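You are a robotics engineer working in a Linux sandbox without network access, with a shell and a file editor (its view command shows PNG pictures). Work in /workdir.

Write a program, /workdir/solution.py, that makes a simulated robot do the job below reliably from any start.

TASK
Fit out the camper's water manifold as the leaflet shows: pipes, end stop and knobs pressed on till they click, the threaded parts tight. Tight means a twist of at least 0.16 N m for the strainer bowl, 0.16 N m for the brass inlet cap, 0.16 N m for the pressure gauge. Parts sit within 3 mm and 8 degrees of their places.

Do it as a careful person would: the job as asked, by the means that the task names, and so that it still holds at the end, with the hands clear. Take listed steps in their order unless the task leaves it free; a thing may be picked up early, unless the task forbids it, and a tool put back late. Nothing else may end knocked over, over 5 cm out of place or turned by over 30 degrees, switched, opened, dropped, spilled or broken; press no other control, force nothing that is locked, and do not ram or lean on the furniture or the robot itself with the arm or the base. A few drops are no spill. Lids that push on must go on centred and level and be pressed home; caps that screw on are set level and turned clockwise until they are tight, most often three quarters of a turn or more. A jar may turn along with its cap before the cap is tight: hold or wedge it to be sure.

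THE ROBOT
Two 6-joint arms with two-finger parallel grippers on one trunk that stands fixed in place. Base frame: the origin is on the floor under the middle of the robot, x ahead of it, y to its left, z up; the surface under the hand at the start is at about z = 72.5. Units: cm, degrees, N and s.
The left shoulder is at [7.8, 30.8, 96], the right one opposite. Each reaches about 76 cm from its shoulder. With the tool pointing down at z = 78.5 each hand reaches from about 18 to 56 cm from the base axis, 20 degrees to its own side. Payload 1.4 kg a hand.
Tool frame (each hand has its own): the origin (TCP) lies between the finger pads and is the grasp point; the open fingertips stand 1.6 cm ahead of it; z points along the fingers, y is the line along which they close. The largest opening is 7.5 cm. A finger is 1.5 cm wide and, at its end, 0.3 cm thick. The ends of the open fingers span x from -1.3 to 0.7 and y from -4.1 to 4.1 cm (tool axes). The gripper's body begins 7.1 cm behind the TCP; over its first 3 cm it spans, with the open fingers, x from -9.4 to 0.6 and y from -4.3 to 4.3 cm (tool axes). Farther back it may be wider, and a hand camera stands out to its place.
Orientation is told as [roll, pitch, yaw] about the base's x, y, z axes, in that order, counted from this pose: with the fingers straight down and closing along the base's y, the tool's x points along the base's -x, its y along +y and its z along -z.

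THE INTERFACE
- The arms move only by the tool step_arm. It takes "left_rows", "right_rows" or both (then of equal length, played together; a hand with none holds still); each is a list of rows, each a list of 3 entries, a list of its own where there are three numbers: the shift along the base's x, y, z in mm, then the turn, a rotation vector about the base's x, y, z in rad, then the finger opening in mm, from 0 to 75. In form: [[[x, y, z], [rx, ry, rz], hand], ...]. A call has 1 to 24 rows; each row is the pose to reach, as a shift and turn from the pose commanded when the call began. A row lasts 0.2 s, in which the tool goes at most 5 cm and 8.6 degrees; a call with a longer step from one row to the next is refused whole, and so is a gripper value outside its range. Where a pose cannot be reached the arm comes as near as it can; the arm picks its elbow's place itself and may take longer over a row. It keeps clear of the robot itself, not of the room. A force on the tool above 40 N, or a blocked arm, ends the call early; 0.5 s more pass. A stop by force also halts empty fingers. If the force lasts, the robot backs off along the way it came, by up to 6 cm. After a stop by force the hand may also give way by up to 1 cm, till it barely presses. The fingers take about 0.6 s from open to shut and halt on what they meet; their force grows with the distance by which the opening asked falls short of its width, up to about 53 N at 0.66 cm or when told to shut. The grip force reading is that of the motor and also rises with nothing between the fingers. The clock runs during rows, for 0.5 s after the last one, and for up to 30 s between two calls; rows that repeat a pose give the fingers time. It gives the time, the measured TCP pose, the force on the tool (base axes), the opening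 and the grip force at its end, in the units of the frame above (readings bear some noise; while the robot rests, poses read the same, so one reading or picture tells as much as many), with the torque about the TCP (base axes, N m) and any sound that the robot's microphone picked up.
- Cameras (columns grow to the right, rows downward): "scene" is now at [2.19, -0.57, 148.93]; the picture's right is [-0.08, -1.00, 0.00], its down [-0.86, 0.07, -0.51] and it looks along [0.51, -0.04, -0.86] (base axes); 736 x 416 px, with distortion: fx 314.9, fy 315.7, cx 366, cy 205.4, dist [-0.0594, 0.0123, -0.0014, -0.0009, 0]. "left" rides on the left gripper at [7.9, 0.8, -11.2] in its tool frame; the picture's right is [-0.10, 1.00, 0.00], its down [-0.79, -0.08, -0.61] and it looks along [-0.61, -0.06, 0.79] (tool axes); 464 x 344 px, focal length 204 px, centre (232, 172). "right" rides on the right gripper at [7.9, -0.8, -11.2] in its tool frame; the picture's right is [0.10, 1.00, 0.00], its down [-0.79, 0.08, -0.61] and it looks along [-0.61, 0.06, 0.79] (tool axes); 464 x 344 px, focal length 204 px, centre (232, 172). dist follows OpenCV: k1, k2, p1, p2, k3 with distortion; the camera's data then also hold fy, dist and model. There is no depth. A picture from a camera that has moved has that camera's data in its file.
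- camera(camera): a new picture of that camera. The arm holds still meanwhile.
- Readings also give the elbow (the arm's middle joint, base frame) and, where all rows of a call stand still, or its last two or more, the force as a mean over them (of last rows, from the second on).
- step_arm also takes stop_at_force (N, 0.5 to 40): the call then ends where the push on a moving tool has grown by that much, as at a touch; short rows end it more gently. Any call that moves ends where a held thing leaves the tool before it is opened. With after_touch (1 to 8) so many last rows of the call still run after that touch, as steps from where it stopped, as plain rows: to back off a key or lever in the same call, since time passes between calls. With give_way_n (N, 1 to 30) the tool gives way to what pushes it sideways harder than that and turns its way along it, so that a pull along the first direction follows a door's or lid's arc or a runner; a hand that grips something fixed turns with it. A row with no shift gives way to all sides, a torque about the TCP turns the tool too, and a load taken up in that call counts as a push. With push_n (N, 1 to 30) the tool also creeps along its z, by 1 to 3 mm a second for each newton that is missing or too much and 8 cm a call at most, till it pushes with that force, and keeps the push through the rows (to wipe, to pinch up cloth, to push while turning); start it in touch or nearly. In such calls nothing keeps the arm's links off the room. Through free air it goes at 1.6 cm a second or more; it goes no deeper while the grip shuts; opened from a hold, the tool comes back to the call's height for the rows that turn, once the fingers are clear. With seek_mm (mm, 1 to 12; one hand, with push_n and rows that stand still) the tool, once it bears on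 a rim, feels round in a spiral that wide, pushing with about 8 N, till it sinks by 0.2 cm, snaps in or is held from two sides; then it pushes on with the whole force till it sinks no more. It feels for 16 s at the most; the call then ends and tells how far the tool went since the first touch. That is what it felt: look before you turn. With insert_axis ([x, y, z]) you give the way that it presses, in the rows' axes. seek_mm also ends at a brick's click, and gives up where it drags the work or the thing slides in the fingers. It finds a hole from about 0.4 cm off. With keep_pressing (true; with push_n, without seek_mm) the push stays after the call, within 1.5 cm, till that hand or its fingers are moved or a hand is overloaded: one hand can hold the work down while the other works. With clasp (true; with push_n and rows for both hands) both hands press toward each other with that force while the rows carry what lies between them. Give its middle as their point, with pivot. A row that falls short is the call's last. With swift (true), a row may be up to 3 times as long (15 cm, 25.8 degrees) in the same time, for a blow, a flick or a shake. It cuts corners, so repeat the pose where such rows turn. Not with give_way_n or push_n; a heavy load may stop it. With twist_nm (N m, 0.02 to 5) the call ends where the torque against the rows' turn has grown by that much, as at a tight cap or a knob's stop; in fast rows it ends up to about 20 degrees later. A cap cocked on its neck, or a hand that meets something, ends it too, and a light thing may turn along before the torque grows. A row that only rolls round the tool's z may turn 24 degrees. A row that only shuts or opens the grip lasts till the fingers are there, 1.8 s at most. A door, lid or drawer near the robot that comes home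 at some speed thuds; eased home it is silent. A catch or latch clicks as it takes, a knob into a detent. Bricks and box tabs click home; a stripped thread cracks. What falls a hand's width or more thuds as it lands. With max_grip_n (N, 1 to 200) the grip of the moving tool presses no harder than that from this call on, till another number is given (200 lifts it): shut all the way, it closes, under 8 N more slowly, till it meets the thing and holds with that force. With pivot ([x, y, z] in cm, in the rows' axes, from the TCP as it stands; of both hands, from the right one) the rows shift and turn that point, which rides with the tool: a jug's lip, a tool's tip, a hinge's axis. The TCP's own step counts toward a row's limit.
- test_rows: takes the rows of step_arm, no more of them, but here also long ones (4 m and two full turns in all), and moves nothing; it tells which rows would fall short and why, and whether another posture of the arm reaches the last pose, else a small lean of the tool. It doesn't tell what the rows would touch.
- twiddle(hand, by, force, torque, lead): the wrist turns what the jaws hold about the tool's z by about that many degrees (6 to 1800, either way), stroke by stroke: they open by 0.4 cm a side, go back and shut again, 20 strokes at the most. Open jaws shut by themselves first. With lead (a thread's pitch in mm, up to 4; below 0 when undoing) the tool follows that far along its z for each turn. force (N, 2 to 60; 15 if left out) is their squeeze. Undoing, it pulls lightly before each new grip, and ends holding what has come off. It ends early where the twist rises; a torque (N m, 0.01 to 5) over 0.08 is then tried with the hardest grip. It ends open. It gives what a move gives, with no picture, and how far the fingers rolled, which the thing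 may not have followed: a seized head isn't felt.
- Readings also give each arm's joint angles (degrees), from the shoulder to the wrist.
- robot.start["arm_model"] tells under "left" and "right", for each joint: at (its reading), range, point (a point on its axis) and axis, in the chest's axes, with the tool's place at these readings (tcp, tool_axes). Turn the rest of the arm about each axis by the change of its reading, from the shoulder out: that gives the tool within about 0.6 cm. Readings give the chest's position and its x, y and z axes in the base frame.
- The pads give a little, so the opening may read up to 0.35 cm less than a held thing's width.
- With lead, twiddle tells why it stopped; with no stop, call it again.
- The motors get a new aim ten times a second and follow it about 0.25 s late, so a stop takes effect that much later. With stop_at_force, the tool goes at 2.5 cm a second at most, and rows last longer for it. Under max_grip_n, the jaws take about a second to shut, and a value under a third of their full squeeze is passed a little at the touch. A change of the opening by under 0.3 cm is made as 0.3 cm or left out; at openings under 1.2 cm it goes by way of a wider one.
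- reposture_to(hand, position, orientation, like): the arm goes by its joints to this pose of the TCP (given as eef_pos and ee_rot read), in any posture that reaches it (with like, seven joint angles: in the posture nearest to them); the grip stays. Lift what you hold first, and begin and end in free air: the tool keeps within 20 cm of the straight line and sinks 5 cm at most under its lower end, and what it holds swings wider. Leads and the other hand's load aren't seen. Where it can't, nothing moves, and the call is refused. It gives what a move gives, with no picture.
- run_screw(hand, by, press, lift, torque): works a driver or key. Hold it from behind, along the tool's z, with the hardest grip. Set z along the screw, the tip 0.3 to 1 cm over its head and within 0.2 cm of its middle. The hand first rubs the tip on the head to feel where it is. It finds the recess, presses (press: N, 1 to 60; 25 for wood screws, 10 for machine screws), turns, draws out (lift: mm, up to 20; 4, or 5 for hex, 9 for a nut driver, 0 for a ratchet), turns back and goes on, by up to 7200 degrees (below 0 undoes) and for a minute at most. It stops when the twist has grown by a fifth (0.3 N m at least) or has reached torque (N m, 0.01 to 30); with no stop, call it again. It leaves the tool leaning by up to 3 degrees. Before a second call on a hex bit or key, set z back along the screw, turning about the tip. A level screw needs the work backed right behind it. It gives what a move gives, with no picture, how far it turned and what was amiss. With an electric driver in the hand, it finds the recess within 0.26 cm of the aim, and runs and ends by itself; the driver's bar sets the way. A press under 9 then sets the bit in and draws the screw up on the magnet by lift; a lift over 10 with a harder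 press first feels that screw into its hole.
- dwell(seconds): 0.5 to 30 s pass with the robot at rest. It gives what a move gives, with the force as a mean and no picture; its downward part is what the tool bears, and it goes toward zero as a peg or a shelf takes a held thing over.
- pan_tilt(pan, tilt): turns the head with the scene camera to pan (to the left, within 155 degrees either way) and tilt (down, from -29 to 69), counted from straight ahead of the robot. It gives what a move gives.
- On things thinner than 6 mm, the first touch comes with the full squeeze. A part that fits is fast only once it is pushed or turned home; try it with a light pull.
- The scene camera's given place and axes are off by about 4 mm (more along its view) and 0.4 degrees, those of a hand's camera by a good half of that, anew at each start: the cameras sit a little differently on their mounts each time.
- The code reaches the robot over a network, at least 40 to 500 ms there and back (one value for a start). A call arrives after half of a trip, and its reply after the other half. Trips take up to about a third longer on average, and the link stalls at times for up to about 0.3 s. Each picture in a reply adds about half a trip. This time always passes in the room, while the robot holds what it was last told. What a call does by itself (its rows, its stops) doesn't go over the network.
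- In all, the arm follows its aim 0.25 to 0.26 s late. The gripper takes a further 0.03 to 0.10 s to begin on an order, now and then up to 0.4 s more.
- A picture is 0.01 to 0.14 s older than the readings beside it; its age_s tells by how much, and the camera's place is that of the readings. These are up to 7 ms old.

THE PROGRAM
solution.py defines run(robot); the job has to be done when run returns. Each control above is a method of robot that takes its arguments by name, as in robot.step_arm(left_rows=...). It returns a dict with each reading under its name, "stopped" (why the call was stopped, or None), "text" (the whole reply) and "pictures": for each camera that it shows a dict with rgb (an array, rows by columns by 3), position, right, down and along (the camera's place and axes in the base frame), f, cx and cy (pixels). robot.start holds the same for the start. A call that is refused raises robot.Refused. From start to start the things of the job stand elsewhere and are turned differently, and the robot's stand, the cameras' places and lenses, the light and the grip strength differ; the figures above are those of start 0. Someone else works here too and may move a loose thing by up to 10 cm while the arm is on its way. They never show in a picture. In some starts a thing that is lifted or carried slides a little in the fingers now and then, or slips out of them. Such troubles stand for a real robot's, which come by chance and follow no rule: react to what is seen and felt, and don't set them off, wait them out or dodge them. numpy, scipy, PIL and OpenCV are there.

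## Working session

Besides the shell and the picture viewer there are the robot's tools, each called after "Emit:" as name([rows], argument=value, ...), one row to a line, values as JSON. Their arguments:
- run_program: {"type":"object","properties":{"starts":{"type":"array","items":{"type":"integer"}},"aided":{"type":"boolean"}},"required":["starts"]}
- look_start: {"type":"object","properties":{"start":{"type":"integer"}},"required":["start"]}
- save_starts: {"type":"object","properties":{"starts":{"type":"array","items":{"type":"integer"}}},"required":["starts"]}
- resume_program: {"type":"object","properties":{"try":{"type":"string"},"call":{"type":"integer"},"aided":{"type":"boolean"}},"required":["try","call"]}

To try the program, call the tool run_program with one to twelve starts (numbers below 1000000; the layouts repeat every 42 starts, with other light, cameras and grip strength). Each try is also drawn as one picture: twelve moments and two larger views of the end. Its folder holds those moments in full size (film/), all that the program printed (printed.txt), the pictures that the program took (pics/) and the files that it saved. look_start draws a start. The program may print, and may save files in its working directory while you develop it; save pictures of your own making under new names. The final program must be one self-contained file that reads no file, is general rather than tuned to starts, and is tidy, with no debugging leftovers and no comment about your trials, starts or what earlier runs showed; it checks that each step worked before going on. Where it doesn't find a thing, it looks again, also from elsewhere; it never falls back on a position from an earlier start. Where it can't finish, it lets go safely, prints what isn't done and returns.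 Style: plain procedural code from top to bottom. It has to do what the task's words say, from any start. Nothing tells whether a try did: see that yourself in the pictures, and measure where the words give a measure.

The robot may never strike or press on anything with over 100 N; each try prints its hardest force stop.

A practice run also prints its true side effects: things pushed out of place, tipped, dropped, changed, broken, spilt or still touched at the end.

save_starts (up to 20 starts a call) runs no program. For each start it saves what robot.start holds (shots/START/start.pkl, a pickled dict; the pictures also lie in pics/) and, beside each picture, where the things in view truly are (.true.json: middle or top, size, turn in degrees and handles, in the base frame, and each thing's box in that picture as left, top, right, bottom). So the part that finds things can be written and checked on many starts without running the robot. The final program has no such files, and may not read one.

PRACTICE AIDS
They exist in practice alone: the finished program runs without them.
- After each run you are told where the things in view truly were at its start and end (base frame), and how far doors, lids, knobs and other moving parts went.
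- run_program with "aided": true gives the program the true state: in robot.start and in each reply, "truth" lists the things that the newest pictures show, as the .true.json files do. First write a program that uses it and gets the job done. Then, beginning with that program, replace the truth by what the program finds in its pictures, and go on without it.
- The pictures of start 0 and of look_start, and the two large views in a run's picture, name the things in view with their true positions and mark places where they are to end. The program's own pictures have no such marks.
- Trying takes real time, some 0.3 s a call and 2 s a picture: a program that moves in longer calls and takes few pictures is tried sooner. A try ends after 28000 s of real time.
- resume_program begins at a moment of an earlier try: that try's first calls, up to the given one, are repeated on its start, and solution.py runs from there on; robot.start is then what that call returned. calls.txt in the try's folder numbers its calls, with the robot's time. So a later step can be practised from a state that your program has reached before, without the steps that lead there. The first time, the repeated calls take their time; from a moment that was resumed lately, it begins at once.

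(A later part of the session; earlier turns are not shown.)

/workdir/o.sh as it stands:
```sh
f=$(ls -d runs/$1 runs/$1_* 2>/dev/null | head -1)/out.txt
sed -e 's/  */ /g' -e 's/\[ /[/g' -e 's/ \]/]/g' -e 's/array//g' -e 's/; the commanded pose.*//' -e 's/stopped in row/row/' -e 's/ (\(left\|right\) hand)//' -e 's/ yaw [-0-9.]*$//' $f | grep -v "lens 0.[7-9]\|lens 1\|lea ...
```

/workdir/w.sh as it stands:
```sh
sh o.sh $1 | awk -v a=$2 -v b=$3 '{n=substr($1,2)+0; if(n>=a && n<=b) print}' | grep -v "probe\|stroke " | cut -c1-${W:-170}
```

Emit:
run_program(starts=[72,63,75,60,118,58,35,36,38,39,43,46], aided=true)

```text
start 72: the program ran to its end; ended at 2058 s after 713 calls; force stops 0; side effects: none; picture: runs/031_start72/film.png
truly, at the start (base frame, cm): strainer screen middle [29.9, 29.1, 74.3], turned -115.0 degrees; blue pipe middle [37.9, -21.7, 76.3], turned -110.0 degrees; blue valve knob middle [32.2, 17.9, 73.6], turned -86.0 degrees; blue pipe middle [42.9, -23.5, 76.3], turned -110.0 degrees; blue valve knob middle [49.8, 32.7, 73.6], turned -150.0 degrees; red pipe middle [35.7, -27.9, 76.3], turned -110.0 degrees; red valve knob middle [45.6, 23.7, 73.6], turned -80.0 degrees; red pipe middle [40.7, -29.7, 76.3], turned -110.0 degrees; red valve knob middle [37.8, 34.6, 73.6], turned -80.0 degrees; strainer bowl middle [58.3, 26.3, 74.7], turned 38.0 degrees; brass inlet cap middle [35.6, -11.6, 73.2], turned 90.0 degrees; pressure gauge middle [61.3, -23.2, 74.2], turned -72.0 degrees; parts board middle [41.8, -26.6, 73.5], turned -110.0 degrees; manifold panel middle [49.4, 3.0, 75.4], turned -90.0 degrees
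truly, at the end (base frame, cm): strainer screen middle [52.8, 14.5, 78.5], turned -100.0 degrees; blue pipe middle [52.6, 3.5, 79.4], turned -92.0 degrees; blue valve knob middle [45.0, 8.6, 78.4], turned -117.0 degrees; blue pipe middle [52.8, 8.2, 79.4], turned -85.0 degrees; blue valve knob middle [44.8, 3.9, 78.4], turned 155.0 degrees; red pipe middle [52.1, -5.9, 79.4], turned -89.0 degrees; red valve knob middle [44.3, -5.4, 78.4], turned -118.0 degrees; red pipe middle [52.3, -1.2, 79.4], turned -81.0 degrees; red valve knob middle [44.5, -0.7, 78.4], turned -138.0 degrees; end stop middle [51.8, -10.8, 78.0], turned -170.0 degrees; strainer bowl middle [52.8, 14.5, 78.9], turned 33.0 degrees; brass inlet cap middle [45.0, 14.9, 77.5], turned 142.0 degrees; pressure gauge middle [44.0, -10.8, 79.2], turned -39.0 degrees; pump head middle [37.5, -60.0, 75.0], turned -90.0 degrees; furred valve plate middle [49.5, -61.0, 73.1], turned -90.0 degrees

start 63: the program ran to its end; ended at 2309 s after 740 calls; force stops 0; side effects: none; picture: runs/031_start63/film.png
truly, at the start (base frame, cm): strainer screen middle [29.1, 27.3, 74.3], turned -62.0 degrees; blue pipe middle [42.1, -24.5, 76.3], turned -76.0 degrees; blue valve knob middle [36.4, 22.8, 73.6], turned -90.0 degrees; blue pipe middle [47.3, -23.2, 76.3], turned -76.0 degrees; blue valve knob middle [34.4, 31.6, 73.6], turned -109.0 degrees; red pipe middle [43.7, -30.9, 76.3], turned -76.0 degrees; red valve knob middle [40.8, 30.8, 73.6], turned -54.0 degrees; red pipe middle [48.9, -29.6, 76.3], turned -76.0 degrees; red valve knob middle [50.2, 39.7, 73.6], turned -156.0 degrees; end stop middle [60.8, -28.9, 73.5], turned 126.0 degrees; strainer bowl middle [63.7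, 10.4, 74.7], turned 4.0 degrees; brass inlet cap middle [34.2, -17.4, 73.2], turned -22.0 degrees; pressure gauge middle [37.4, -1.2, 74.2], turned 111.0 degrees; manifold panel middle [49.4, 3.0, 75.4], turned -90.0 degrees; parts board middle [48.1, -26.4, 73.5], turned -76.0 degrees
truly, at the end (base frame, cm): strainer screen middle [52.9, 14.9, 78.5], turned -49.0 degrees; blue pipe middle [53.1, 8.6, 79.4], turned -44.0 degrees; blue valve knob middle [45.2, 4.1, 78.4], turned -135.0 degrees; blue pipe middle [53.0, 3.9, 79.4], turned -51.0 degrees; blue valve knob middle [45.3, 8.8, 78.4], turned -177.0 degrees; red pipe middle [52.7, -5.5, 79.4], turned -53.0 degrees; red valve knob middle [45.1, -0.6, 78.4], turned -111.0 degrees; red pipe middle [52.9, -0.8, 79.4], turned -39.0 degrees; red valve knob middle [44.9, -5.3, 78.4], turned 146.0 degrees; end stop middle [52.6, -10.4, 78.0], turned 70.0 degrees; strainer bowl middle [52.9, 14.9, 78.9], turned 31.0 degrees; brass inlet cap middle [45.1, 15.1, 77.5], turned 31.0 degrees; pressure gauge middle [44.8, -10.7, 79.2], turned 97.0 degrees; pump head middle [37.5, -60.0, 75.0], turned -90.0 degrees; furred valve plate middle [49.5, -61.0, 73.1], turned -90.0 degrees
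Looking things over again, since the fingers did not get hold of the end stop.

start 75: the program ran to its end; ended at 2486 s after 784 calls; force stops 0; side effects: none; picture: runs/031_start75/film.png
truly, at the start (base frame, cm): strainer screen middle [61.8, 35.0, 74.3], turned -49.0 degrees; blue pipe middle [47.0, -24.5, 76.3], turned -102.0 degrees; blue pipe middle [52.3, -25.6, 76.3], turned -102.0 degrees; blue valve knob middle [37.4, 26.7, 73.6], turned -104.0 degrees; red pipe middle [45.6, -31.0, 76.3], turned -102.0 degrees; red valve knob middle [45.3, 24.9, 73.6], turned 103.0 degrees; red pipe middle [50.9, -32.1, 76.3], turned -102.0 degrees; red valve knob middle [35.5, 32.6, 73.6], turned -35.0 degrees; end stop middle [65.3, -31.4, 73.5], turned -179.0 degrees; strainer bowl middle [53.1, 28.6, 74.7], turned 0.0 degrees; brass inlet cap middle [77.7, -32.1, 73.2], turned -125.0 degrees; pressure gauge middle [44.1, -41.1, 74.2], turned 170.0 degrees; manifold panel middle [54.3, -2.0, 75.4], turned -90.0 degrees; pump head middle [42.5, -65.0, 75.0], turned -90.0 degrees; parts board middle [51.6, -28.9, 73.5], turned -102.0 degrees; furred valve plate middle [54.5, -66.0, 73.1], turned -90.0 degrees
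truly, at the end (base frame, cm): strainer screen middle [57.7, 9.5, 78.5], turned -76.0 degrees; blue pipe middle [57.6, -1.4, 79.4], turned -86.0 degrees; blue valve knob middle [49.8, -1.1, 78.4], turned -139.0 degrees; blue pipe middle [57.8, 3.3, 79.4], turned -78.0 degrees; blue valve knob middle [50.0, 3.6, 78.4], turned -148.0 degrees; red pipe middle [57.3, -10.8, 79.4], turned -82.0 degrees; red valve knob middle [49.5, -10.5, 78.4], turned 70.0 degrees; red pipe middle [57.4, -6.1, 79.4], turned -84.0 degrees; red valve knob middle [49.6, -5.8, 78.4], turned -84.0 degrees; end stop middle [57.1, -15.7, 78.0], turned 92.0 degrees; strainer bowl middle [57.6, 9.6, 78.9], turned -8.0 degrees; brass inlet cap middle [49.9, 9.9, 77.5], turned -134.0 degrees; pressure gauge middle [49.3, -15.9, 79.2], turned -147.0 degrees; pump head middle [42.5, -65.0, 75.0], turned -90.0 degrees

start 60: the program ran to its end; ended at 2313 s after 812 calls; force stops 0; side effects: none; picture: runs/031_start60/film.png
truly, at the start (base frame, cm): strainer screen middle [47.7, 34.2, 74.3], turned -114.0 degrees; blue pipe middle [48.8, -9.4, 76.3], turned -82.0 degrees; blue valve knob middle [42.4, 34.1, 73.6], turned -67.0 degrees; blue pipe middle [54.1, -8.7, 76.3], turned -82.0 degrees; blue valve knob middle [56.9, 43.1, 73.6], turned -148.0 degrees; red pipe middle [49.7, -16.0, 76.3], turned -82.0 degrees; red valve knob middle [35.2, 36.9, 73.6], turned -83.0 degrees; red pipe middle [55.0, -15.3, 76.3], turned -82.0 degrees; red valve knob middle [43.3, 39.9, 73.6], turned 178.0 degrees; end stop middle [74.9, -22.6, 73.5], turned -28.0 degrees; strainer bowl middle [55.4, 49.9, 74.7], turned 177.0 degrees; brass inlet cap middle [40.8, 10.7,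 73.2], turned -136.0 degrees; pressure gauge middle [38.2, -18.4, 74.2], turned -19.0 degrees; manifold panel middle [54.4, 13.0, 75.4], turned -90.0 degrees; pump head middle [42.5, -50.0, 75.0], turned -90.0 degrees; furred valve plate middle [54.5, -51.0, 73.1], turned -90.0 degrees
truly, at the end (base frame, cm): strainer screen middle [57.4, 24.4, 78.5], turned -125.0 degrees; blue pipe middle [57.3, 18.1, 79.4], turned -57.0 degrees; blue valve knob middle [49.2, 14.0, 78.4], turned -128.0 degrees; blue pipe middle [57.0, 13.4, 79.4], turned -70.0 degrees; blue valve knob middle [49.6, 18.7, 78.4], turned 142.0 degrees; red pipe middle [56.6, 8.7, 79.4], turned -58.0 degrees; red valve knob middle [48.8, 9.4, 78.4], turned -153.0 degrees; red pipe middle [56.2, 4.0, 79.4], turned -72.0 degrees; red valve knob middle [48.4, 4.7, 78.4], turned 128.0 degrees; end stop middle [55.8, -0.8, 78.0], turned 177.0 degrees; strainer bowl middle [57.4, 24.4, 78.9], turned 161.0 degrees; brass inlet cap middle [49.7, 25.0, 77.5], turned -105.0 degrees; pressure gauge middle [48.0, -0.7, 79.2], turned 5.0 degrees; pump head middle [42.5, -50.0, 75.0], turned -90.0 degrees
Looking things over again, since the fingers did not get hold of the end stop.

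start 118: the program ran to its end; ended at 2333 s after 778 calls; force stops 0; side effects: none; picture: runs/031_start118/film.png
truly, at the start (base frame, cm): strainer screen middle [42.1, 7.7, 74.3], turned -161.0 degrees; blue pipe middle [50.3, -23.8, 76.3], turned -84.0 degrees; blue valve knob middle [39.9, 20.5, 73.6], turned -63.0 degrees; blue pipe middle [55.6, -23.3, 76.3], turned -84.0 degrees; blue valve knob middle [64.8, 19.9, 73.6], turned 94.0 degrees; red pipe middle [51.0, -30.4, 76.3], turned -84.0 degrees; red valve knob middle [56.2, 21.5, 73.6], turned -79.0 degrees; red pipe middle [56.3, -29.8, 76.3], turned -84.0 degrees; red valve knob middle [48.1, 32.1, 73.6], turned -91.0 degrees; end stop middle [66.9, 8.3, 73.5], turned 131.0 degrees; strainer bowl middle [73.8, 29.6, 74.7], turned -65.0 degrees; brass inlet cap middle [37.6, 0.2, 73.2], turned 33.0 degrees; pressure gauge middle [36.9, -32.3, 74.2], turned -135.0 degrees; pump head middle [42.5, -65.0, 75.0], turned -90.0 degrees; furred valve plate middle [54.5, -66.0, 73.1], turned -90.0 degrees; pump motor middle [53.5, -82.0, 78.8], turned -90.0 degrees
truly, at the end (base frame, cm): strainer screen middle [56.9, 9.9, 78.5], turned -150.0 degrees; blue pipe middle [57.5, 3.7, 79.4], turned -59.0 degrees; blue valve knob middle [49.8, -1.2, 78.4], turned -93.0 degrees; blue pipe middle [57.6, -1.0, 79.4], turned -65.0 degrees; blue valve knob middle [49.7, 3.5, 78.4], turned 61.0 degrees; red pipe middle [57.7, -5.7, 79.4], turned -58.0 degrees; red valve knob middle [50.0, -10.6, 78.4], turned -112.0 degrees; red pipe middle [57.8, -10.4, 79.4], turned -67.0 degrees; red valve knob middle [49.9, -5.9, 78.4], turned -139.0 degrees; end stop middle [57.9, -15.3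, 78.0], turned 102.0 degrees; strainer bowl middle [57.0, 10.0, 78.9], turned -73.0 degrees; brass inlet cap middle [49.2, 9.8, 77.5], turned 68.0 degrees; pressure gauge middle [50.1, -16.0, 79.2], turned -97.0 degrees; pump head middle [42.5, -65.0, 75.0], turned -90.0 degrees

start 58: the program ran to its end; ended at 2298 s after 783 calls; force stops 0; side effects: none; picture: runs/031_start58/film.png
truly, at the start (base frame, cm): strainer screen middle [46.8, 29.8, 74.3], turned 111.0 degrees; blue pipe middle [41.4, -27.6, 76.3], turned -89.0 degrees; blue valve knob middle [45.3, 24.8, 73.6], turned -7.0 degrees; blue pipe middle [46.8, -27.5, 76.3], turned -89.0 degrees; blue valve knob middle [54.9, 35.3, 73.6], turned -117.0 degrees; red pipe middle [41.5, -34.2, 76.3], turned -89.0 degrees; red valve knob middle [50.4, 20.1, 73.6], turned 107.0 degrees; red pipe middle [46.9, -34.1, 76.3], turned -89.0 degrees; red valve knob middle [40.3, 36.9, 73.6], turned 179.0 degrees; end stop middle [72.1, -30.0, 73.5], turned -66.0 degrees; strainer bowl middle [36.7, 14.3, 74.7], turned 134.0 degrees; brass inlet cap middle [61.7, -42.0, 73.2], turned 37.0 degrees; pressure gauge middle [35.7, -13.9, 74.2], turned 136.0 degrees; parts board middle [46.9, -30.8, 73.5], turned -89.0 degrees; manifold panel middle [54.3, -2.0, 75.4], turned -90.0 degrees
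truly, at the end (base frame, cm): strainer screen middle [56.6, 9.3, 78.5], turned 47.0 degrees; blue pipe middle [56.4, 3.1, 79.4], turned -64.0 degrees; blue valve knob middle [48.7, 3.8, 78.4], turned -46.0 degrees; blue pipe middle [56.0, -1.6, 79.4], turned -68.0 degrees; blue valve knob middle [48.2, -0.8, 78.4], turned -177.0 degrees; red pipe middle [55.6, -6.3, 79.4], turned -60.0 degrees; red valve knob middle [47.3, -10.2, 78.4], turned 71.0 degrees; red pipe middle [55.1, -10.9, 79.4], turned -66.0 degrees; red valve knob middle [47.8, -5.5, 78.4], turned 119.0 degrees; end stop middle [54.6, -15.8, 78.0], turned -163.0 degrees; strainer bowl middle [56.6, 9.4, 78.9], turned 146.0 degrees; brass inlet cap middle [48.9, 10.1, 77.5], turned 127.0 degrees; pressure gauge middle [46.8, -15.6, 79.2], turned 131.0 degrees; pump head middle [42.5, -65.0, 75.0], turned -90.0 degrees
Looking things over again, since the screen is not where it was seen.

start 35: the program ran to its end; ended at 2332 s after 747 calls; force stops 0; side effects: none; picture: runs/031_start35/film.png
truly, at the start (base frame, cm): strainer screen middle [69.8, 24.8, 74.3], turned 36.0 degrees; blue pipe middle [52.4, -10.8, 76.3], turned -87.0 degrees; blue pipe middle [57.8, -10.5, 76.3], turned -87.0 degrees; red pipe middle [52.8, -17.4, 76.3], turned -87.0 degrees; red valve knob middle [39.7, 21.3, 73.6], turned 52.0 degrees; red pipe middle [58.2, -17.1, 76.3], turned -87.0 degrees; red valve knob middle [46.0, 49.9, 73.6], turned -55.0 degrees; end stop middle [56.3, -26.8, 73.5], turned 86.0 degrees; strainer bowl middle [35.6, 42.8, 74.7], turned 94.0 degrees; brass inlet cap middle [36.5, 7.2, 73.2], turned 66.0 degrees; pressure gauge middle [37.7, -1.2, 74.2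], turned -180.0 degrees; pump head middle [42.5, -50.0, 75.0], turned -90.0 degrees; furred valve plate middle [54.5, -51.0, 73.1], turned -90.0 degrees; manifold panel middle [54.4, 13.0, 75.4], turned -90.0 degrees; pump motor middle [53.5, -67.0, 78.8], turned -90.0 degrees; torn diaphragm middle [64.0, -51.0, 73.0], turned -90.0 degrees
truly, at the end (base frame, cm): strainer screen middle [57.4, 24.4, 78.5], turned 38.0 degrees; blue pipe middle [57.4, 18.1, 79.4], turned -58.0 degrees; blue valve knob middle [49.4, 13.9, 78.4], turned -153.0 degrees; blue pipe middle [57.1, 13.4, 79.4], turned -67.0 degrees; blue valve knob middle [49.6, 18.6, 78.4], turned 19.0 degrees; red pipe middle [56.9, 8.8, 79.4], turned -65.0 degrees; red valve knob middle [49.1, 9.2, 78.4], turned 6.0 degrees; red pipe middle [56.6, 4.1, 79.4], turned -71.0 degrees; red valve knob middle [48.8, 4.5, 78.4], turned -115.0 degrees; end stop middle [56.3, -0.8, 78.0], turned -162.0 degrees; strainer bowl middle [57.4, 24.5, 78.9], turned 71.0 degrees; brass inlet cap middle [49.6, 24.9, 77.5], turned 115.0 degrees; pressure gauge middle [48.5, -0.9, 79.2], turned -172.0 degrees; pump head middle [42.5, -50.0, 75.0], turned -90.0 degrees

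start 36: the program ran to its end; ended at 2159 s after 738 calls; force stops 0; side effects: none; picture: runs/031_start36/film.png
truly, at the start (base frame, cm): strainer screen middle [27.2, 18.9, 74.3], turned -60.0 degrees; blue pipe middle [43.1, -21.2, 76.3], turned -90.0 degrees; blue valve knob middle [33.5, 14.7, 73.6], turned -90.0 degrees; blue pipe middle [48.5, -21.2, 76.3], turned -90.0 degrees; blue valve knob middle [57.2, 41.9, 73.6], turned 133.0 degrees; red pipe middle [43.1, -27.8, 76.3], turned -90.0 degrees; red valve knob middle [52.3, 30.8, 73.6], turned -50.0 degrees; red pipe middle [48.5, -27.8, 76.3], turned -90.0 degrees; red valve knob middle [42.9, 33.9, 73.6], turned 86.0 degrees; end stop middle [48.0, -16.6, 73.5], turned -162.0 degrees; strainer bowl middle [35.2, 33.6, 74.7], turned 151.0 degrees; brass inlet cap middle [72.5, -16.1, 73.2], turned -45.0 degrees; pressure gauge middle [50.9, -35.7, 74.2], turned -38.0 degrees; parts board middle [48.5, -24.5, 73.5], turned -90.0 degrees; manifold panel middle [49.4, 3.0, 75.4], turned -90.0 degrees
truly, at the end (base frame, cm): strainer screen middle [53.0, 14.6, 78.5], turned -4.0 degrees; blue pipe middle [53.4, 3.6, 79.4], turned -68.0 degrees; blue valve knob middle [45.6, 3.6, 78.4], turned -109.0 degrees; blue pipe middle [53.4, 8.3, 79.4], turned -68.0 degrees; blue valve knob middle [45.6, 8.3, 78.4], turned 76.0 degrees; red pipe middle [53.4, -5.8, 79.4], turned -64.0 degrees; red valve knob middle [45.6, -5.8, 78.4], turned -91.0 degrees; red pipe middle [53.4, -1.1, 79.4], turned -71.0 degrees; red valve knob middle [45.6, -1.1, 78.4], turned 31.0 degrees; end stop middle [53.4, -10.7, 78.0], turned 142.0 degrees; strainer bowl middle [53.1, 14.6, 78.9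], turned 157.0 degrees; brass inlet cap middle [45.3, 14.6, 77.5], turned -21.0 degrees; pressure gauge middle [45.6, -11.2, 79.2], turned 12.0 degrees; pump head middle [37.5, -60.0, 75.0], turned -90.0 degrees; furred valve plate middle [49.5, -61.0, 73.1], turned -90.0 degrees
Looking things over again, since the hand does not get down to the screen.

start 38: the program ran to its end; ended at 2234 s after 769 calls; force stops 0; side effects: none; picture: runs/031_start38/film.png
truly, at the start (base frame, cm): strainer screen middle [32.5, 8.7, 74.3], turned -165.0 degrees; blue pipe middle [42.7, -19.8, 76.3], turned -90.0 degrees; blue valve knob middle [29.8, 25.1, 73.6], turned -69.0 degrees; blue pipe middle [48.1, -19.7, 76.3], turned -90.0 degrees; blue valve knob middle [49.3, 26.5, 73.6], turned -86.0 degrees; red pipe middle [42.7, -26.4, 76.3], turned -90.0 degrees; red valve knob middle [38.3, 26.1, 73.6], turned -15.0 degrees; red pipe middle [48.1, -26.3, 76.3], turned -90.0 degrees; red valve knob middle [42.7, 38.7, 73.6], turned -59.0 degrees; end stop middle [61.8, 10.8, 73.5], turned -93.0 degrees; strainer bowl middle [55.4, 26.9, 74.7], turned 85.0 degrees; brass inlet cap middle [27.8, 3.2, 73.2], turned 128.0 degrees; pressure gauge middle [54.9, -33.0, 74.2], turned -107.0 degrees; manifold panel middle [49.4, 3.0, 75.4], turned -90.0 degrees; parts board middle [48.1, -23.0, 73.5], turned -90.0 degrees
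truly, at the end (base frame, cm): strainer screen middle [53.6, 14.2, 78.5], turned -139.0 degrees; blue pipe middle [53.3, 3.3, 79.4], turned -71.0 degrees; blue valve knob middle [45.8, 8.4, 78.4], turned -122.0 degrees; blue pipe middle [53.6, 7.9, 79.4], turned -69.0 degrees; blue valve knob middle [45.6, 3.7, 78.4], turned -139.0 degrees; red pipe middle [52.8, -6.1, 79.4], turned -71.0 degrees; red valve knob middle [45.3, -1.0, 78.4], turned -65.0 degrees; red pipe middle [53.1, -1.4, 79.4], turned -65.0 degrees; red valve knob middle [45.0, -5.6, 78.4], turned -116.0 degrees; end stop middle [52.5, -11.0, 78.0], turned 168.0 degrees; strainer bowl middle [53.6, 14.3, 78.9], turned 92.0 degrees; brass inlet cap middle [45.8, 14.7, 77.5], turned -173.0 degrees; pressure gauge middle [44.6, -11.0, 79.2], turned -73.0 degrees; pump head middle [37.5, -60.0, 75.0], turned -90.0 degrees; furred valve plate middle [49.5, -61.0, 73.1], turned -90.0 degrees

start 39: the program ran to its end; ended at 2046 s after 743 calls; force stops 0; side effects: none; picture: runs/031_start39/film.png
truly, at the start (base frame, cm): strainer screen middle [41.7, 37.4, 74.3], turned -138.0 degrees; blue pipe middle [44.2, -27.1, 76.3], turned -52.0 degrees; blue valve knob middle [28.4, 14.1, 73.6], turned -107.0 degrees; blue pipe middle [48.4, -23.8, 76.3], turned -52.0 degrees; blue valve knob middle [47.2, 28.7, 73.6], turned -76.0 degrees; red pipe middle [48.2, -32.3, 76.3], turned -52.0 degrees; red valve knob middle [33.5, 13.6, 73.6], turned -94.0 degrees; red pipe middle [52.5, -29.0, 76.3], turned -52.0 degrees; red valve knob middle [34.0, 33.6, 73.6], turned -92.0 degrees; end stop middle [63.4, -4.1, 73.6], turned 102.0 degrees; brass inlet cap middle [33.0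, -9.5, 73.2], turned 52.0 degrees; pressure gauge middle [36.4, -25.7, 74.2], turned 90.0 degrees; pump head middle [37.5, -60.0, 75.0], turned -90.0 degrees; manifold panel middle [49.4, 3.0, 75.4], turned -90.0 degrees; furred valve plate middle [49.5, -61.0, 73.1], turned -90.0 degrees; parts board middle [50.4, -26.4, 73.5], turned -52.0 degrees
truly, at the end (base frame, cm): strainer screen middle [52.9, 14.6, 78.5], turned 178.0 degrees; blue pipe middle [53.4, 3.6, 79.4], turned -23.0 degrees; blue valve knob middle [45.6, 8.3, 78.4], turned -127.0 degrees; blue pipe middle [53.4, 8.3, 79.4], turned -22.0 degrees; blue valve knob middle [45.6, 3.6, 78.4], turned -126.0 degrees; red pipe middle [53.4, -5.8, 79.4], turned -22.0 degrees; red valve knob middle [45.6, -5.8, 78.4], turned -118.0 degrees; red pipe middle [53.4, -1.1, 79.4], turned -21.0 degrees; red valve knob middle [45.6, -1.1, 78.4], turned -153.0 degrees; end stop middle [53.4, -10.7, 78.0], turned 156.0 degrees; strainer bowl middle [53.0, 14.6, 78.9], turned 36.0 degrees; brass inlet cap middle [45.2, 14.6, 77.5], turned 106.0 degrees; pressure gauge middle [45.6, -11.2, 79.2], turned 121.0 degrees; pump head middle [37.5, -60.0, 75.0], turned -90.0 degrees; furred valve plate middle [49.5, -61.0, 73.1], turned -90.0 degrees

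start 43: the program ran to its end; ended at 2493 s after 772 calls; force stops 0; side effects: none; picture: runs/031_start43/film.png
truly, at the start (base frame, cm): blue pipe middle [44.6, -21.1, 76.3], turned -123.0 degrees; blue valve knob middle [40.0, 27.8, 73.6], turned 172.0 degrees; blue pipe middle [49.1, -24.0, 76.3], turned -123.0 degrees; blue valve knob middle [34.5, 31.9, 73.6], turned -108.0 degrees; red pipe middle [41.0, -26.6, 76.3], turned -123.0 degrees; red valve knob middle [53.9, 26.8, 73.6], turned -49.0 degrees; red pipe middle [45.5, -29.5, 76.3], turned -123.0 degrees; red valve knob middle [50.9, 38.0, 73.6], turned -120.0 degrees; end stop middle [66.8, -9.7, 73.5], turned -130.0 degrees; strainer bowl middle [38.3, 18.7, 74.7], turned -133.0 degrees; brass inlet cap middle [61.7, -21.2, 73.2], turned -159.0 degrees; pressure gauge middle [41.6, -7.1, 74.2], turned -78.0 degrees; manifold panel middle [54.4, 3.0, 75.4], turned -90.0 degrees; pump head middle [42.5, -60.0, 75.0], turned -90.0 degrees; parts board middle [47.3, -26.8, 73.5], turned -123.0 degrees; furred valve plate middle [54.5, -61.0, 73.1], turned -90.0 degrees
truly, at the end (base frame, cm): strainer screen middle [57.7, 13.8, 78.5], turned 115.0 degrees; blue pipe middle [57.5, 7.6, 79.4], turned -100.0 degrees; blue valve knob middle [49.3, 3.6, 78.4], turned 121.0 degrees; blue pipe middle [57.1, 2.9, 79.4], turned -99.0 degrees; blue valve knob middle [49.8, 8.3, 78.4], turned -172.0 degrees; red pipe middle [56.3, -6.5, 79.4], turned -110.0 degrees; red valve knob middle [48.9, -1.1, 78.4], turned -99.0 degrees; red pipe middle [56.7, -1.8, 79.4], turned -97.0 degrees; red valve knob middle [48.5, -5.8, 78.4], turned -175.0 degrees; end stop middle [55.8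, -11.3, 78.0], turned -157.0 degrees; strainer bowl middle [57.7, 13.9, 78.9], turned -123.0 degrees; brass inlet cap middle [49.9, 14.6, 77.5], turned -78.0 degrees; pressure gauge middle [48.0, -11.1, 79.2], turned -80.0 degrees; pump head middle [42.5, -60.0, 75.0], turned -90.0 degrees

start 46: the program ran to its end; ended at 2347 s after 814 calls; force stops 0; side effects: none; picture: runs/031_start46/film.png
truly, at the start (base frame, cm): strainer screen middle [37.7, 22.9, 74.3], turned -116.0 degrees; blue pipe middle [41.3, -23.1, 76.3], turned -96.0 degrees; blue valve knob middle [54.4, 27.5, 73.6], turned -70.0 degrees; blue pipe middle [46.7, -23.7, 76.3], turned -96.0 degrees; blue valve knob middle [55.9, 42.0, 73.6], turned 85.0 degrees; red pipe middle [40.6, -29.7, 76.3], turned -96.0 degrees; red valve knob middle [42.9, 9.2, 73.6], turned -10.0 degrees; red pipe middle [46.0, -30.3, 76.3], turned -96.0 degrees; red valve knob middle [43.2, 40.9, 73.6], turned -62.0 degrees; end stop middle [68.7, -3.6, 73.5], turned 67.0 degrees; strainer bowl middle [36.6, 13.3, 74.7], turned -88.0 degrees; brass inlet cap middle [33.3, 6.6, 73.2], turned -160.0 degrees; pressure gauge middle [39.3, 0.4, 74.2], turned -152.0 degrees; manifold panel middle [54.4, 3.0, 75.4], turned -90.0 degrees; parts board middle [46.3, -27.0, 73.5], turned -96.0 degrees
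truly, at the end (base frame, cm): strainer screen middle [57.7, 14.4, 78.5], turned -132.0 degrees; blue pipe middle [57.8, 8.1, 79.4], turned -66.0 degrees; blue valve knob middle [49.8, 3.9, 78.4], turned -118.0 degrees; blue pipe middle [57.6, 3.4, 79.4], turned -79.0 degrees; blue valve knob middle [50.1, 8.6, 78.4], turned 21.0 degrees; red pipe middle [57.0, -6.0, 79.4], turned -77.0 degrees; red valve knob middle [49.2, -5.5, 78.4], turned -32.0 degrees; red pipe middle [57.3, -1.3, 79.4], turned -82.0 degrees; red valve knob middle [49.5, -0.8, 78.4], turned -132.0 degrees; end stop middle [56.7, -10.8, 78.0], turned 129.0 degrees; strainer bowl middle [57.8, 14.4, 78.9], turned -65.0 degrees; brass inlet cap middle [50.0, 14.9, 77.5], turned -120.0 degrees; pressure gauge middle [48.9, -10.9, 79.2], turned -155.0 degrees; pump head middle [42.5, -60.0, 75.0], turned -90.0 degrees
Looking things over again, since the fingers did not get hold of the end stop.
```

```bash
cd /workdir && export OMP_NUM_THREADS=1 && python sm.py 031 | cut -c1-420; cat sm.py | head -40
```

```text
031_start118 plans 15 [403]ent11 bow1063:1.6/1.2 [528]TILTgau91/0 gau1426:1.6/1.5 cap1064:2.9/2.7
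031_start35 plans 14 [123]MULTI [133]ent9 bow1064:1.3/1.7 [514]ent6 gau1426:1.6/2.3 cap1060:2.4/1.0
031_start36 plans 15 [258]MULTI <[347] the hand does not get down to the screen> bow1061:2.2/1.1 gau1418:2.2/1.2 cap1064:2.9/2.7
031_start38 plans 15 [399]NOTENT bow1071:1.5/0.8 [540]ent12 gau1420:2.4/2.3 cap1063:3.0/2.3
031_start39 plans 14 [391]NOTENT bow1060:2.3/0.5 gau1423:1.2/0.7 cap1072:2.8/2.9
031_start43 plans 14 bow1066:1.4/2.2 [531]ent11 gau1423:0.6/0.5 [674]MULTI cap1063:2.8/3.0
031_start46 plans 16 <[35] the fingers did not get hold of the end stop> [107]NOTENT [124]NOTENT [386]MULTI [455]ent10 bow1064:1.2/1.4 [580]MULTI gau1423:0.9/0.5 cap1062:3.0/1.3
031_start58 plans 15 <[345] the screen is not where it was seen> bow1062:0.8/1.1 gau1427:0.7/0.6 cap1064:2.3/1.8
031_start60 plans 17 <[33] the fingers did not get hold of the end stop> [103]NOTENT [120]NOTENT bow1066:1.2/1.9 gau1424:2.1/1.0 cap1062:2.7/2.5
031_start63 plans 16 <[44] the fingers did not get hold of the end stop> bow1069:1.7/0.5 gau1422:0.6/0.7 cap1062:2.9/1.1
031_start72 plans 14 bow1065:2.0/0.7 gau1421:1.3/0.6 cap1060:1.0/1.3
031_start75 plans 15 [393]NOTENT bow1067:1.3/1.6 [535]MULTI gau1425:0.4/0.4 cap1062:2.8/1.5
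import sys,glob,re
for d in sorted(sum([glob.glob(f'runs/{a}*') for a in sys.argv[1:]],[])):
    try: L=open(d+'/out.txt').read().split('\n')
    except Exception: continue
    o=[];pr=[];st=None
    for l in L:
        w=l.split()
        if len(w)<2: continue
        if w[1]=='probe': pr.append((float(w[2]),float(w[3])))
        elif w[1]=='stroke': st=w[3]
        elif w[1]=='SITS' and st: o.append(f'{w[2][:3]}{st}:'+'/'.join(f'{p[0]:.1f}' for p in pr[-2:]));st=None
        elif w[1]=='SETBACK': o.append(f'<{w[0]} '+' '.join(w[2:])[:60]+'>')
        elif w[1]=='NOT': o.append(w[0]+'NOTENT')
        elif w[1]=='entered' and int(w[2])>5: o.append(f'{w[0]}ent{w[2]}')
        elif w[1]=='pressed' and (float(w[2])>25 or (w[3]=='0' and w[2]!='2.5')): o.append(f'{w[0]}pr{w[2]}/{w[3]}')
        elif 'MULTI' in l: o.append(w[0]+'MULTI')
        elif w[1]=='sight':
            m=re.search(r'ax \[(.*?)\].*margin (\S+).*tilt (\S+)',l)
            if m:
                ax=list(map(float,m[1].split()));import math
                t=0 if len(ax)==2 else math.degrees(math.acos(max(-1,min(1,ax[2]))))
                if abs(t-float(m[3]))>20: o.append(f'{w[0]}TILT{w[2][:3]}{t:.0f}/{m[3]}')
    print(d[5:],'plans',sum('PLAN' in l for l in L),*o)
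```

```bash
cd /workdir && for s in 46:18:60 60:16:50 63:20:60; do IFS=: read a b c <<< "$s"; echo == $a; sh w.sh 031_start$a $b $c | cut -c1-230; done; echo; grep -E "probe|stroke" runs/031_start39/out.txt | tail -n 8 | cut -c1-200
```

```text
== 46
[18] locate right 0.05 21 drift [0. 0. 0.]
[22] PLAN ('end stop', 4.0, -13.5) right phi -24 y -0.48 pad 6.39 pick 18.23 total 35.5 from [70.13 -3.6] to (([37.94, -37.38, 73.26]), ([-0.5 , -0.86, 0.14]))
[25] sight end stop ax [-0.92 -0.36 0.15] 0.8 0.58 True margin 0.29 | err [-3.7 -6.7 0.1] tilt 81 71.9
[29] low end stop ax [-0.93 -0.32 0.16] 0.65 by [0.58 -0.06 -0.34] 0.53 | err [-3.4 -6. 0.1] tilt 81 71.9
[34] grasp 0.0 2.74
[35] SETBACK the fingers did not get hold of the end stop
[39] DRAG 0.75 [-0.34 0.94 -0.] left [0.3 -0.84 -0.45] [0.77 -0.06 0.63]
[43] sight end stop ax [-0.96 0.25 0.16] 0.72 0.71 False margin 0.29 | err [-2.6 -7.3 0.4] tilt 81 72.0
[45] drag [0.05 0.06 0.21]
[46] drag [-0.13 -0.23 0.23]
[48] PLAN ('end stop', 4.0, -13.5) left phi -36 y -0.25 pad 5.54 pick 17.07 total 33.27 from [68.63 3.2] to (([39.62, -9.94, 73.26]), ([-0.86, 0.5 , 0.14]))
[51] sight end stop ax [-0.74 -0.65 0.16] 0.71 0.84 True margin 0.16 | err [-0.7 -6. -0.1] tilt 81 71.7
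[51] PLAN ('end stop', 4.0, -13.5) left phi -64 y 0.0 pad 2.35 pick 12.94 total 28.18 from [68.83 4.62] to (([39.62, -9.94, 73.26]), ([-0.86, 0.5 , 0.14]))
[54] sight end stop ax [-0.74 -0.66 0.14] 0.8 0.59 True margin 0.51 | err [-3.2 -6.2 0.4] tilt 81 71.7
[58] low end stop ax [-0.72 -0.68 0.14] 0.48 by [-0.05 0.34 0.04] 0.49 | err [-2.9 -6.3 0.3] tilt 81 71.7
== 60
[17] locate right 0.13 46 drift [0. 0. 0.]
[21] PLAN ('end stop', 4.0, -13.5) right phi 108 y 0.48 pad 9.0 pick 21.4 total 36.5 from [74.86 -25.94] to (([37.94, -9.62, 73.26]), ([-0.5 , 0.86, 0.14]))
[25] sight end stop ax [-0.3 0.94 0.17] 0.69 0.68 False margin 0.25 | err [-6.6 -14.4 -5.5] tilt 81 71.9
[29] low end stop ax [-0.3 0.94 0.17] 0.6 by [1.72 3.09 -1.71] 0.54 | err [-4.8 -11.3 -7.2] tilt 81 71.9
[32] grasp 0.0 2.74
[33] SETBACK the fingers did not get hold of the end stop
[37] DRAG 0.0 [-1. -0. -0.] right [0.89 0. -0.45] [0.45 0. 0.89]
[41] sight end stop ax [-0.52 0.84 0.14] 0.77 0.39 False margin 0.18 | err [-12. -11.8 -1.9] tilt 81 72.0
[43] drag [0.04 0.02 0.17]
[44] drag [-0.03 -0.05 -0.08]
[46] PLAN ('end stop', 4.0, -13.5) right phi 0 y 0.96 pad 3.74 pick 6.62 total 22.96 from [71.59 -25.47] to (([37.94, -9.62, 73.26]), ([-0.5 , 0.86, 0.14]))
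[50] sight end stop ax [0.01 0.99 0.16] 0.65 0.65 False margin 0.23 | err [-7.7 -16.3 -5.7] tilt 81 71.7
[50] PLAN ('end stop', 4.0, -13.5) right phi 90 y 0.96 pad 3.74 pick 8.15 total 22.95 from [72.2 -26.4] to (([37.94, -9.62, 73.26]), ([-0.5 , 0.86, 0.14]))
== 63
[23] PLAN ('end stop', 4.0, -13.5) right phi -32 y 0.0 pad 0.39 pick 6.14 total 10.26 from [61.28 -27.87] to None
[27] sight end stop ax [-0.15 -0.98 0.16] 0.64 0.78 False margin 0.18 | err [-6.7 -11.3 -4.8] tilt 81 71.9
[27] PLAN ('end stop', 4.0, -13.5) right phi 48 y 0.0 pad 0.53 pick 7.48 total 13.48 from [60.41 -28.19] to None
[31] sight end stop ax [-0.17 -0.97 0.15] 0.77 0.87 False margin 0.73 | err [-7.2 -8.4 -1.9] tilt 81 71.9
[31] PLAN ('end stop', 4.0, -13.5) right phi -45 y -0.92 pad 4.49 pick 4.96 total 17.92 from [60.4 -27.9] to (([50.87, -40. , 73.26]), ([-0.99, 0. , 0.14]))
[35] sight end stop ax [-0.22 -0.96 0.15] 0.67 0.15 False margin 0.88 | err [-10.5 -12.2 -0.9] tilt 81 71.9
[39] low end stop ax [-0.22 -0.96 0.16] 0.24 by [1.03 1.59 -2.88] 0.0 | err [-9.5 -10.6 -3.5] tilt 81 71.9
[43] grasp 0.04 4.21
[44] SETBACK the fingers did not get hold of the end stop
[48] PLAN ('end stop', 4.0, -13.5) right phi -32 y 0.0 pad 0.39 pick 3.27 total 7.49 from [64.1 -27.56] to None
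[52] sight end stop ax [-0.59 -0.79 0.16] 0.77 0.85 True margin 0.36 | err [-2.3 -6.2 0.1] tilt 81 71.7
[56] low end stop ax [-0.59 -0.79 0.16] 0.84 by [0.56 0.18 -0.16] 0.0 | err [-1.7 -6. -0.1] tilt 81 71.7

[715] probe 2.8 0.31
[715] stroke 3 1060 False 0.31 [(107.0, 76.7, [45.2, 14.6])]
[722] probe 3.07 0.29
[723] stroke 7 1066 True -0.26 [(106.0, 76.7, [45.2, 14.6])]
[730] probe 2.77 0.27
[730] stroke 3 1069 False 0.27 [(106.0, 76.7, [45.2, 14.6])]
[736] probe 2.87 0.3
[736] stroke 3 1072 False 0.3 [(106.0, 76.7, [45.2, 14.6])]
```

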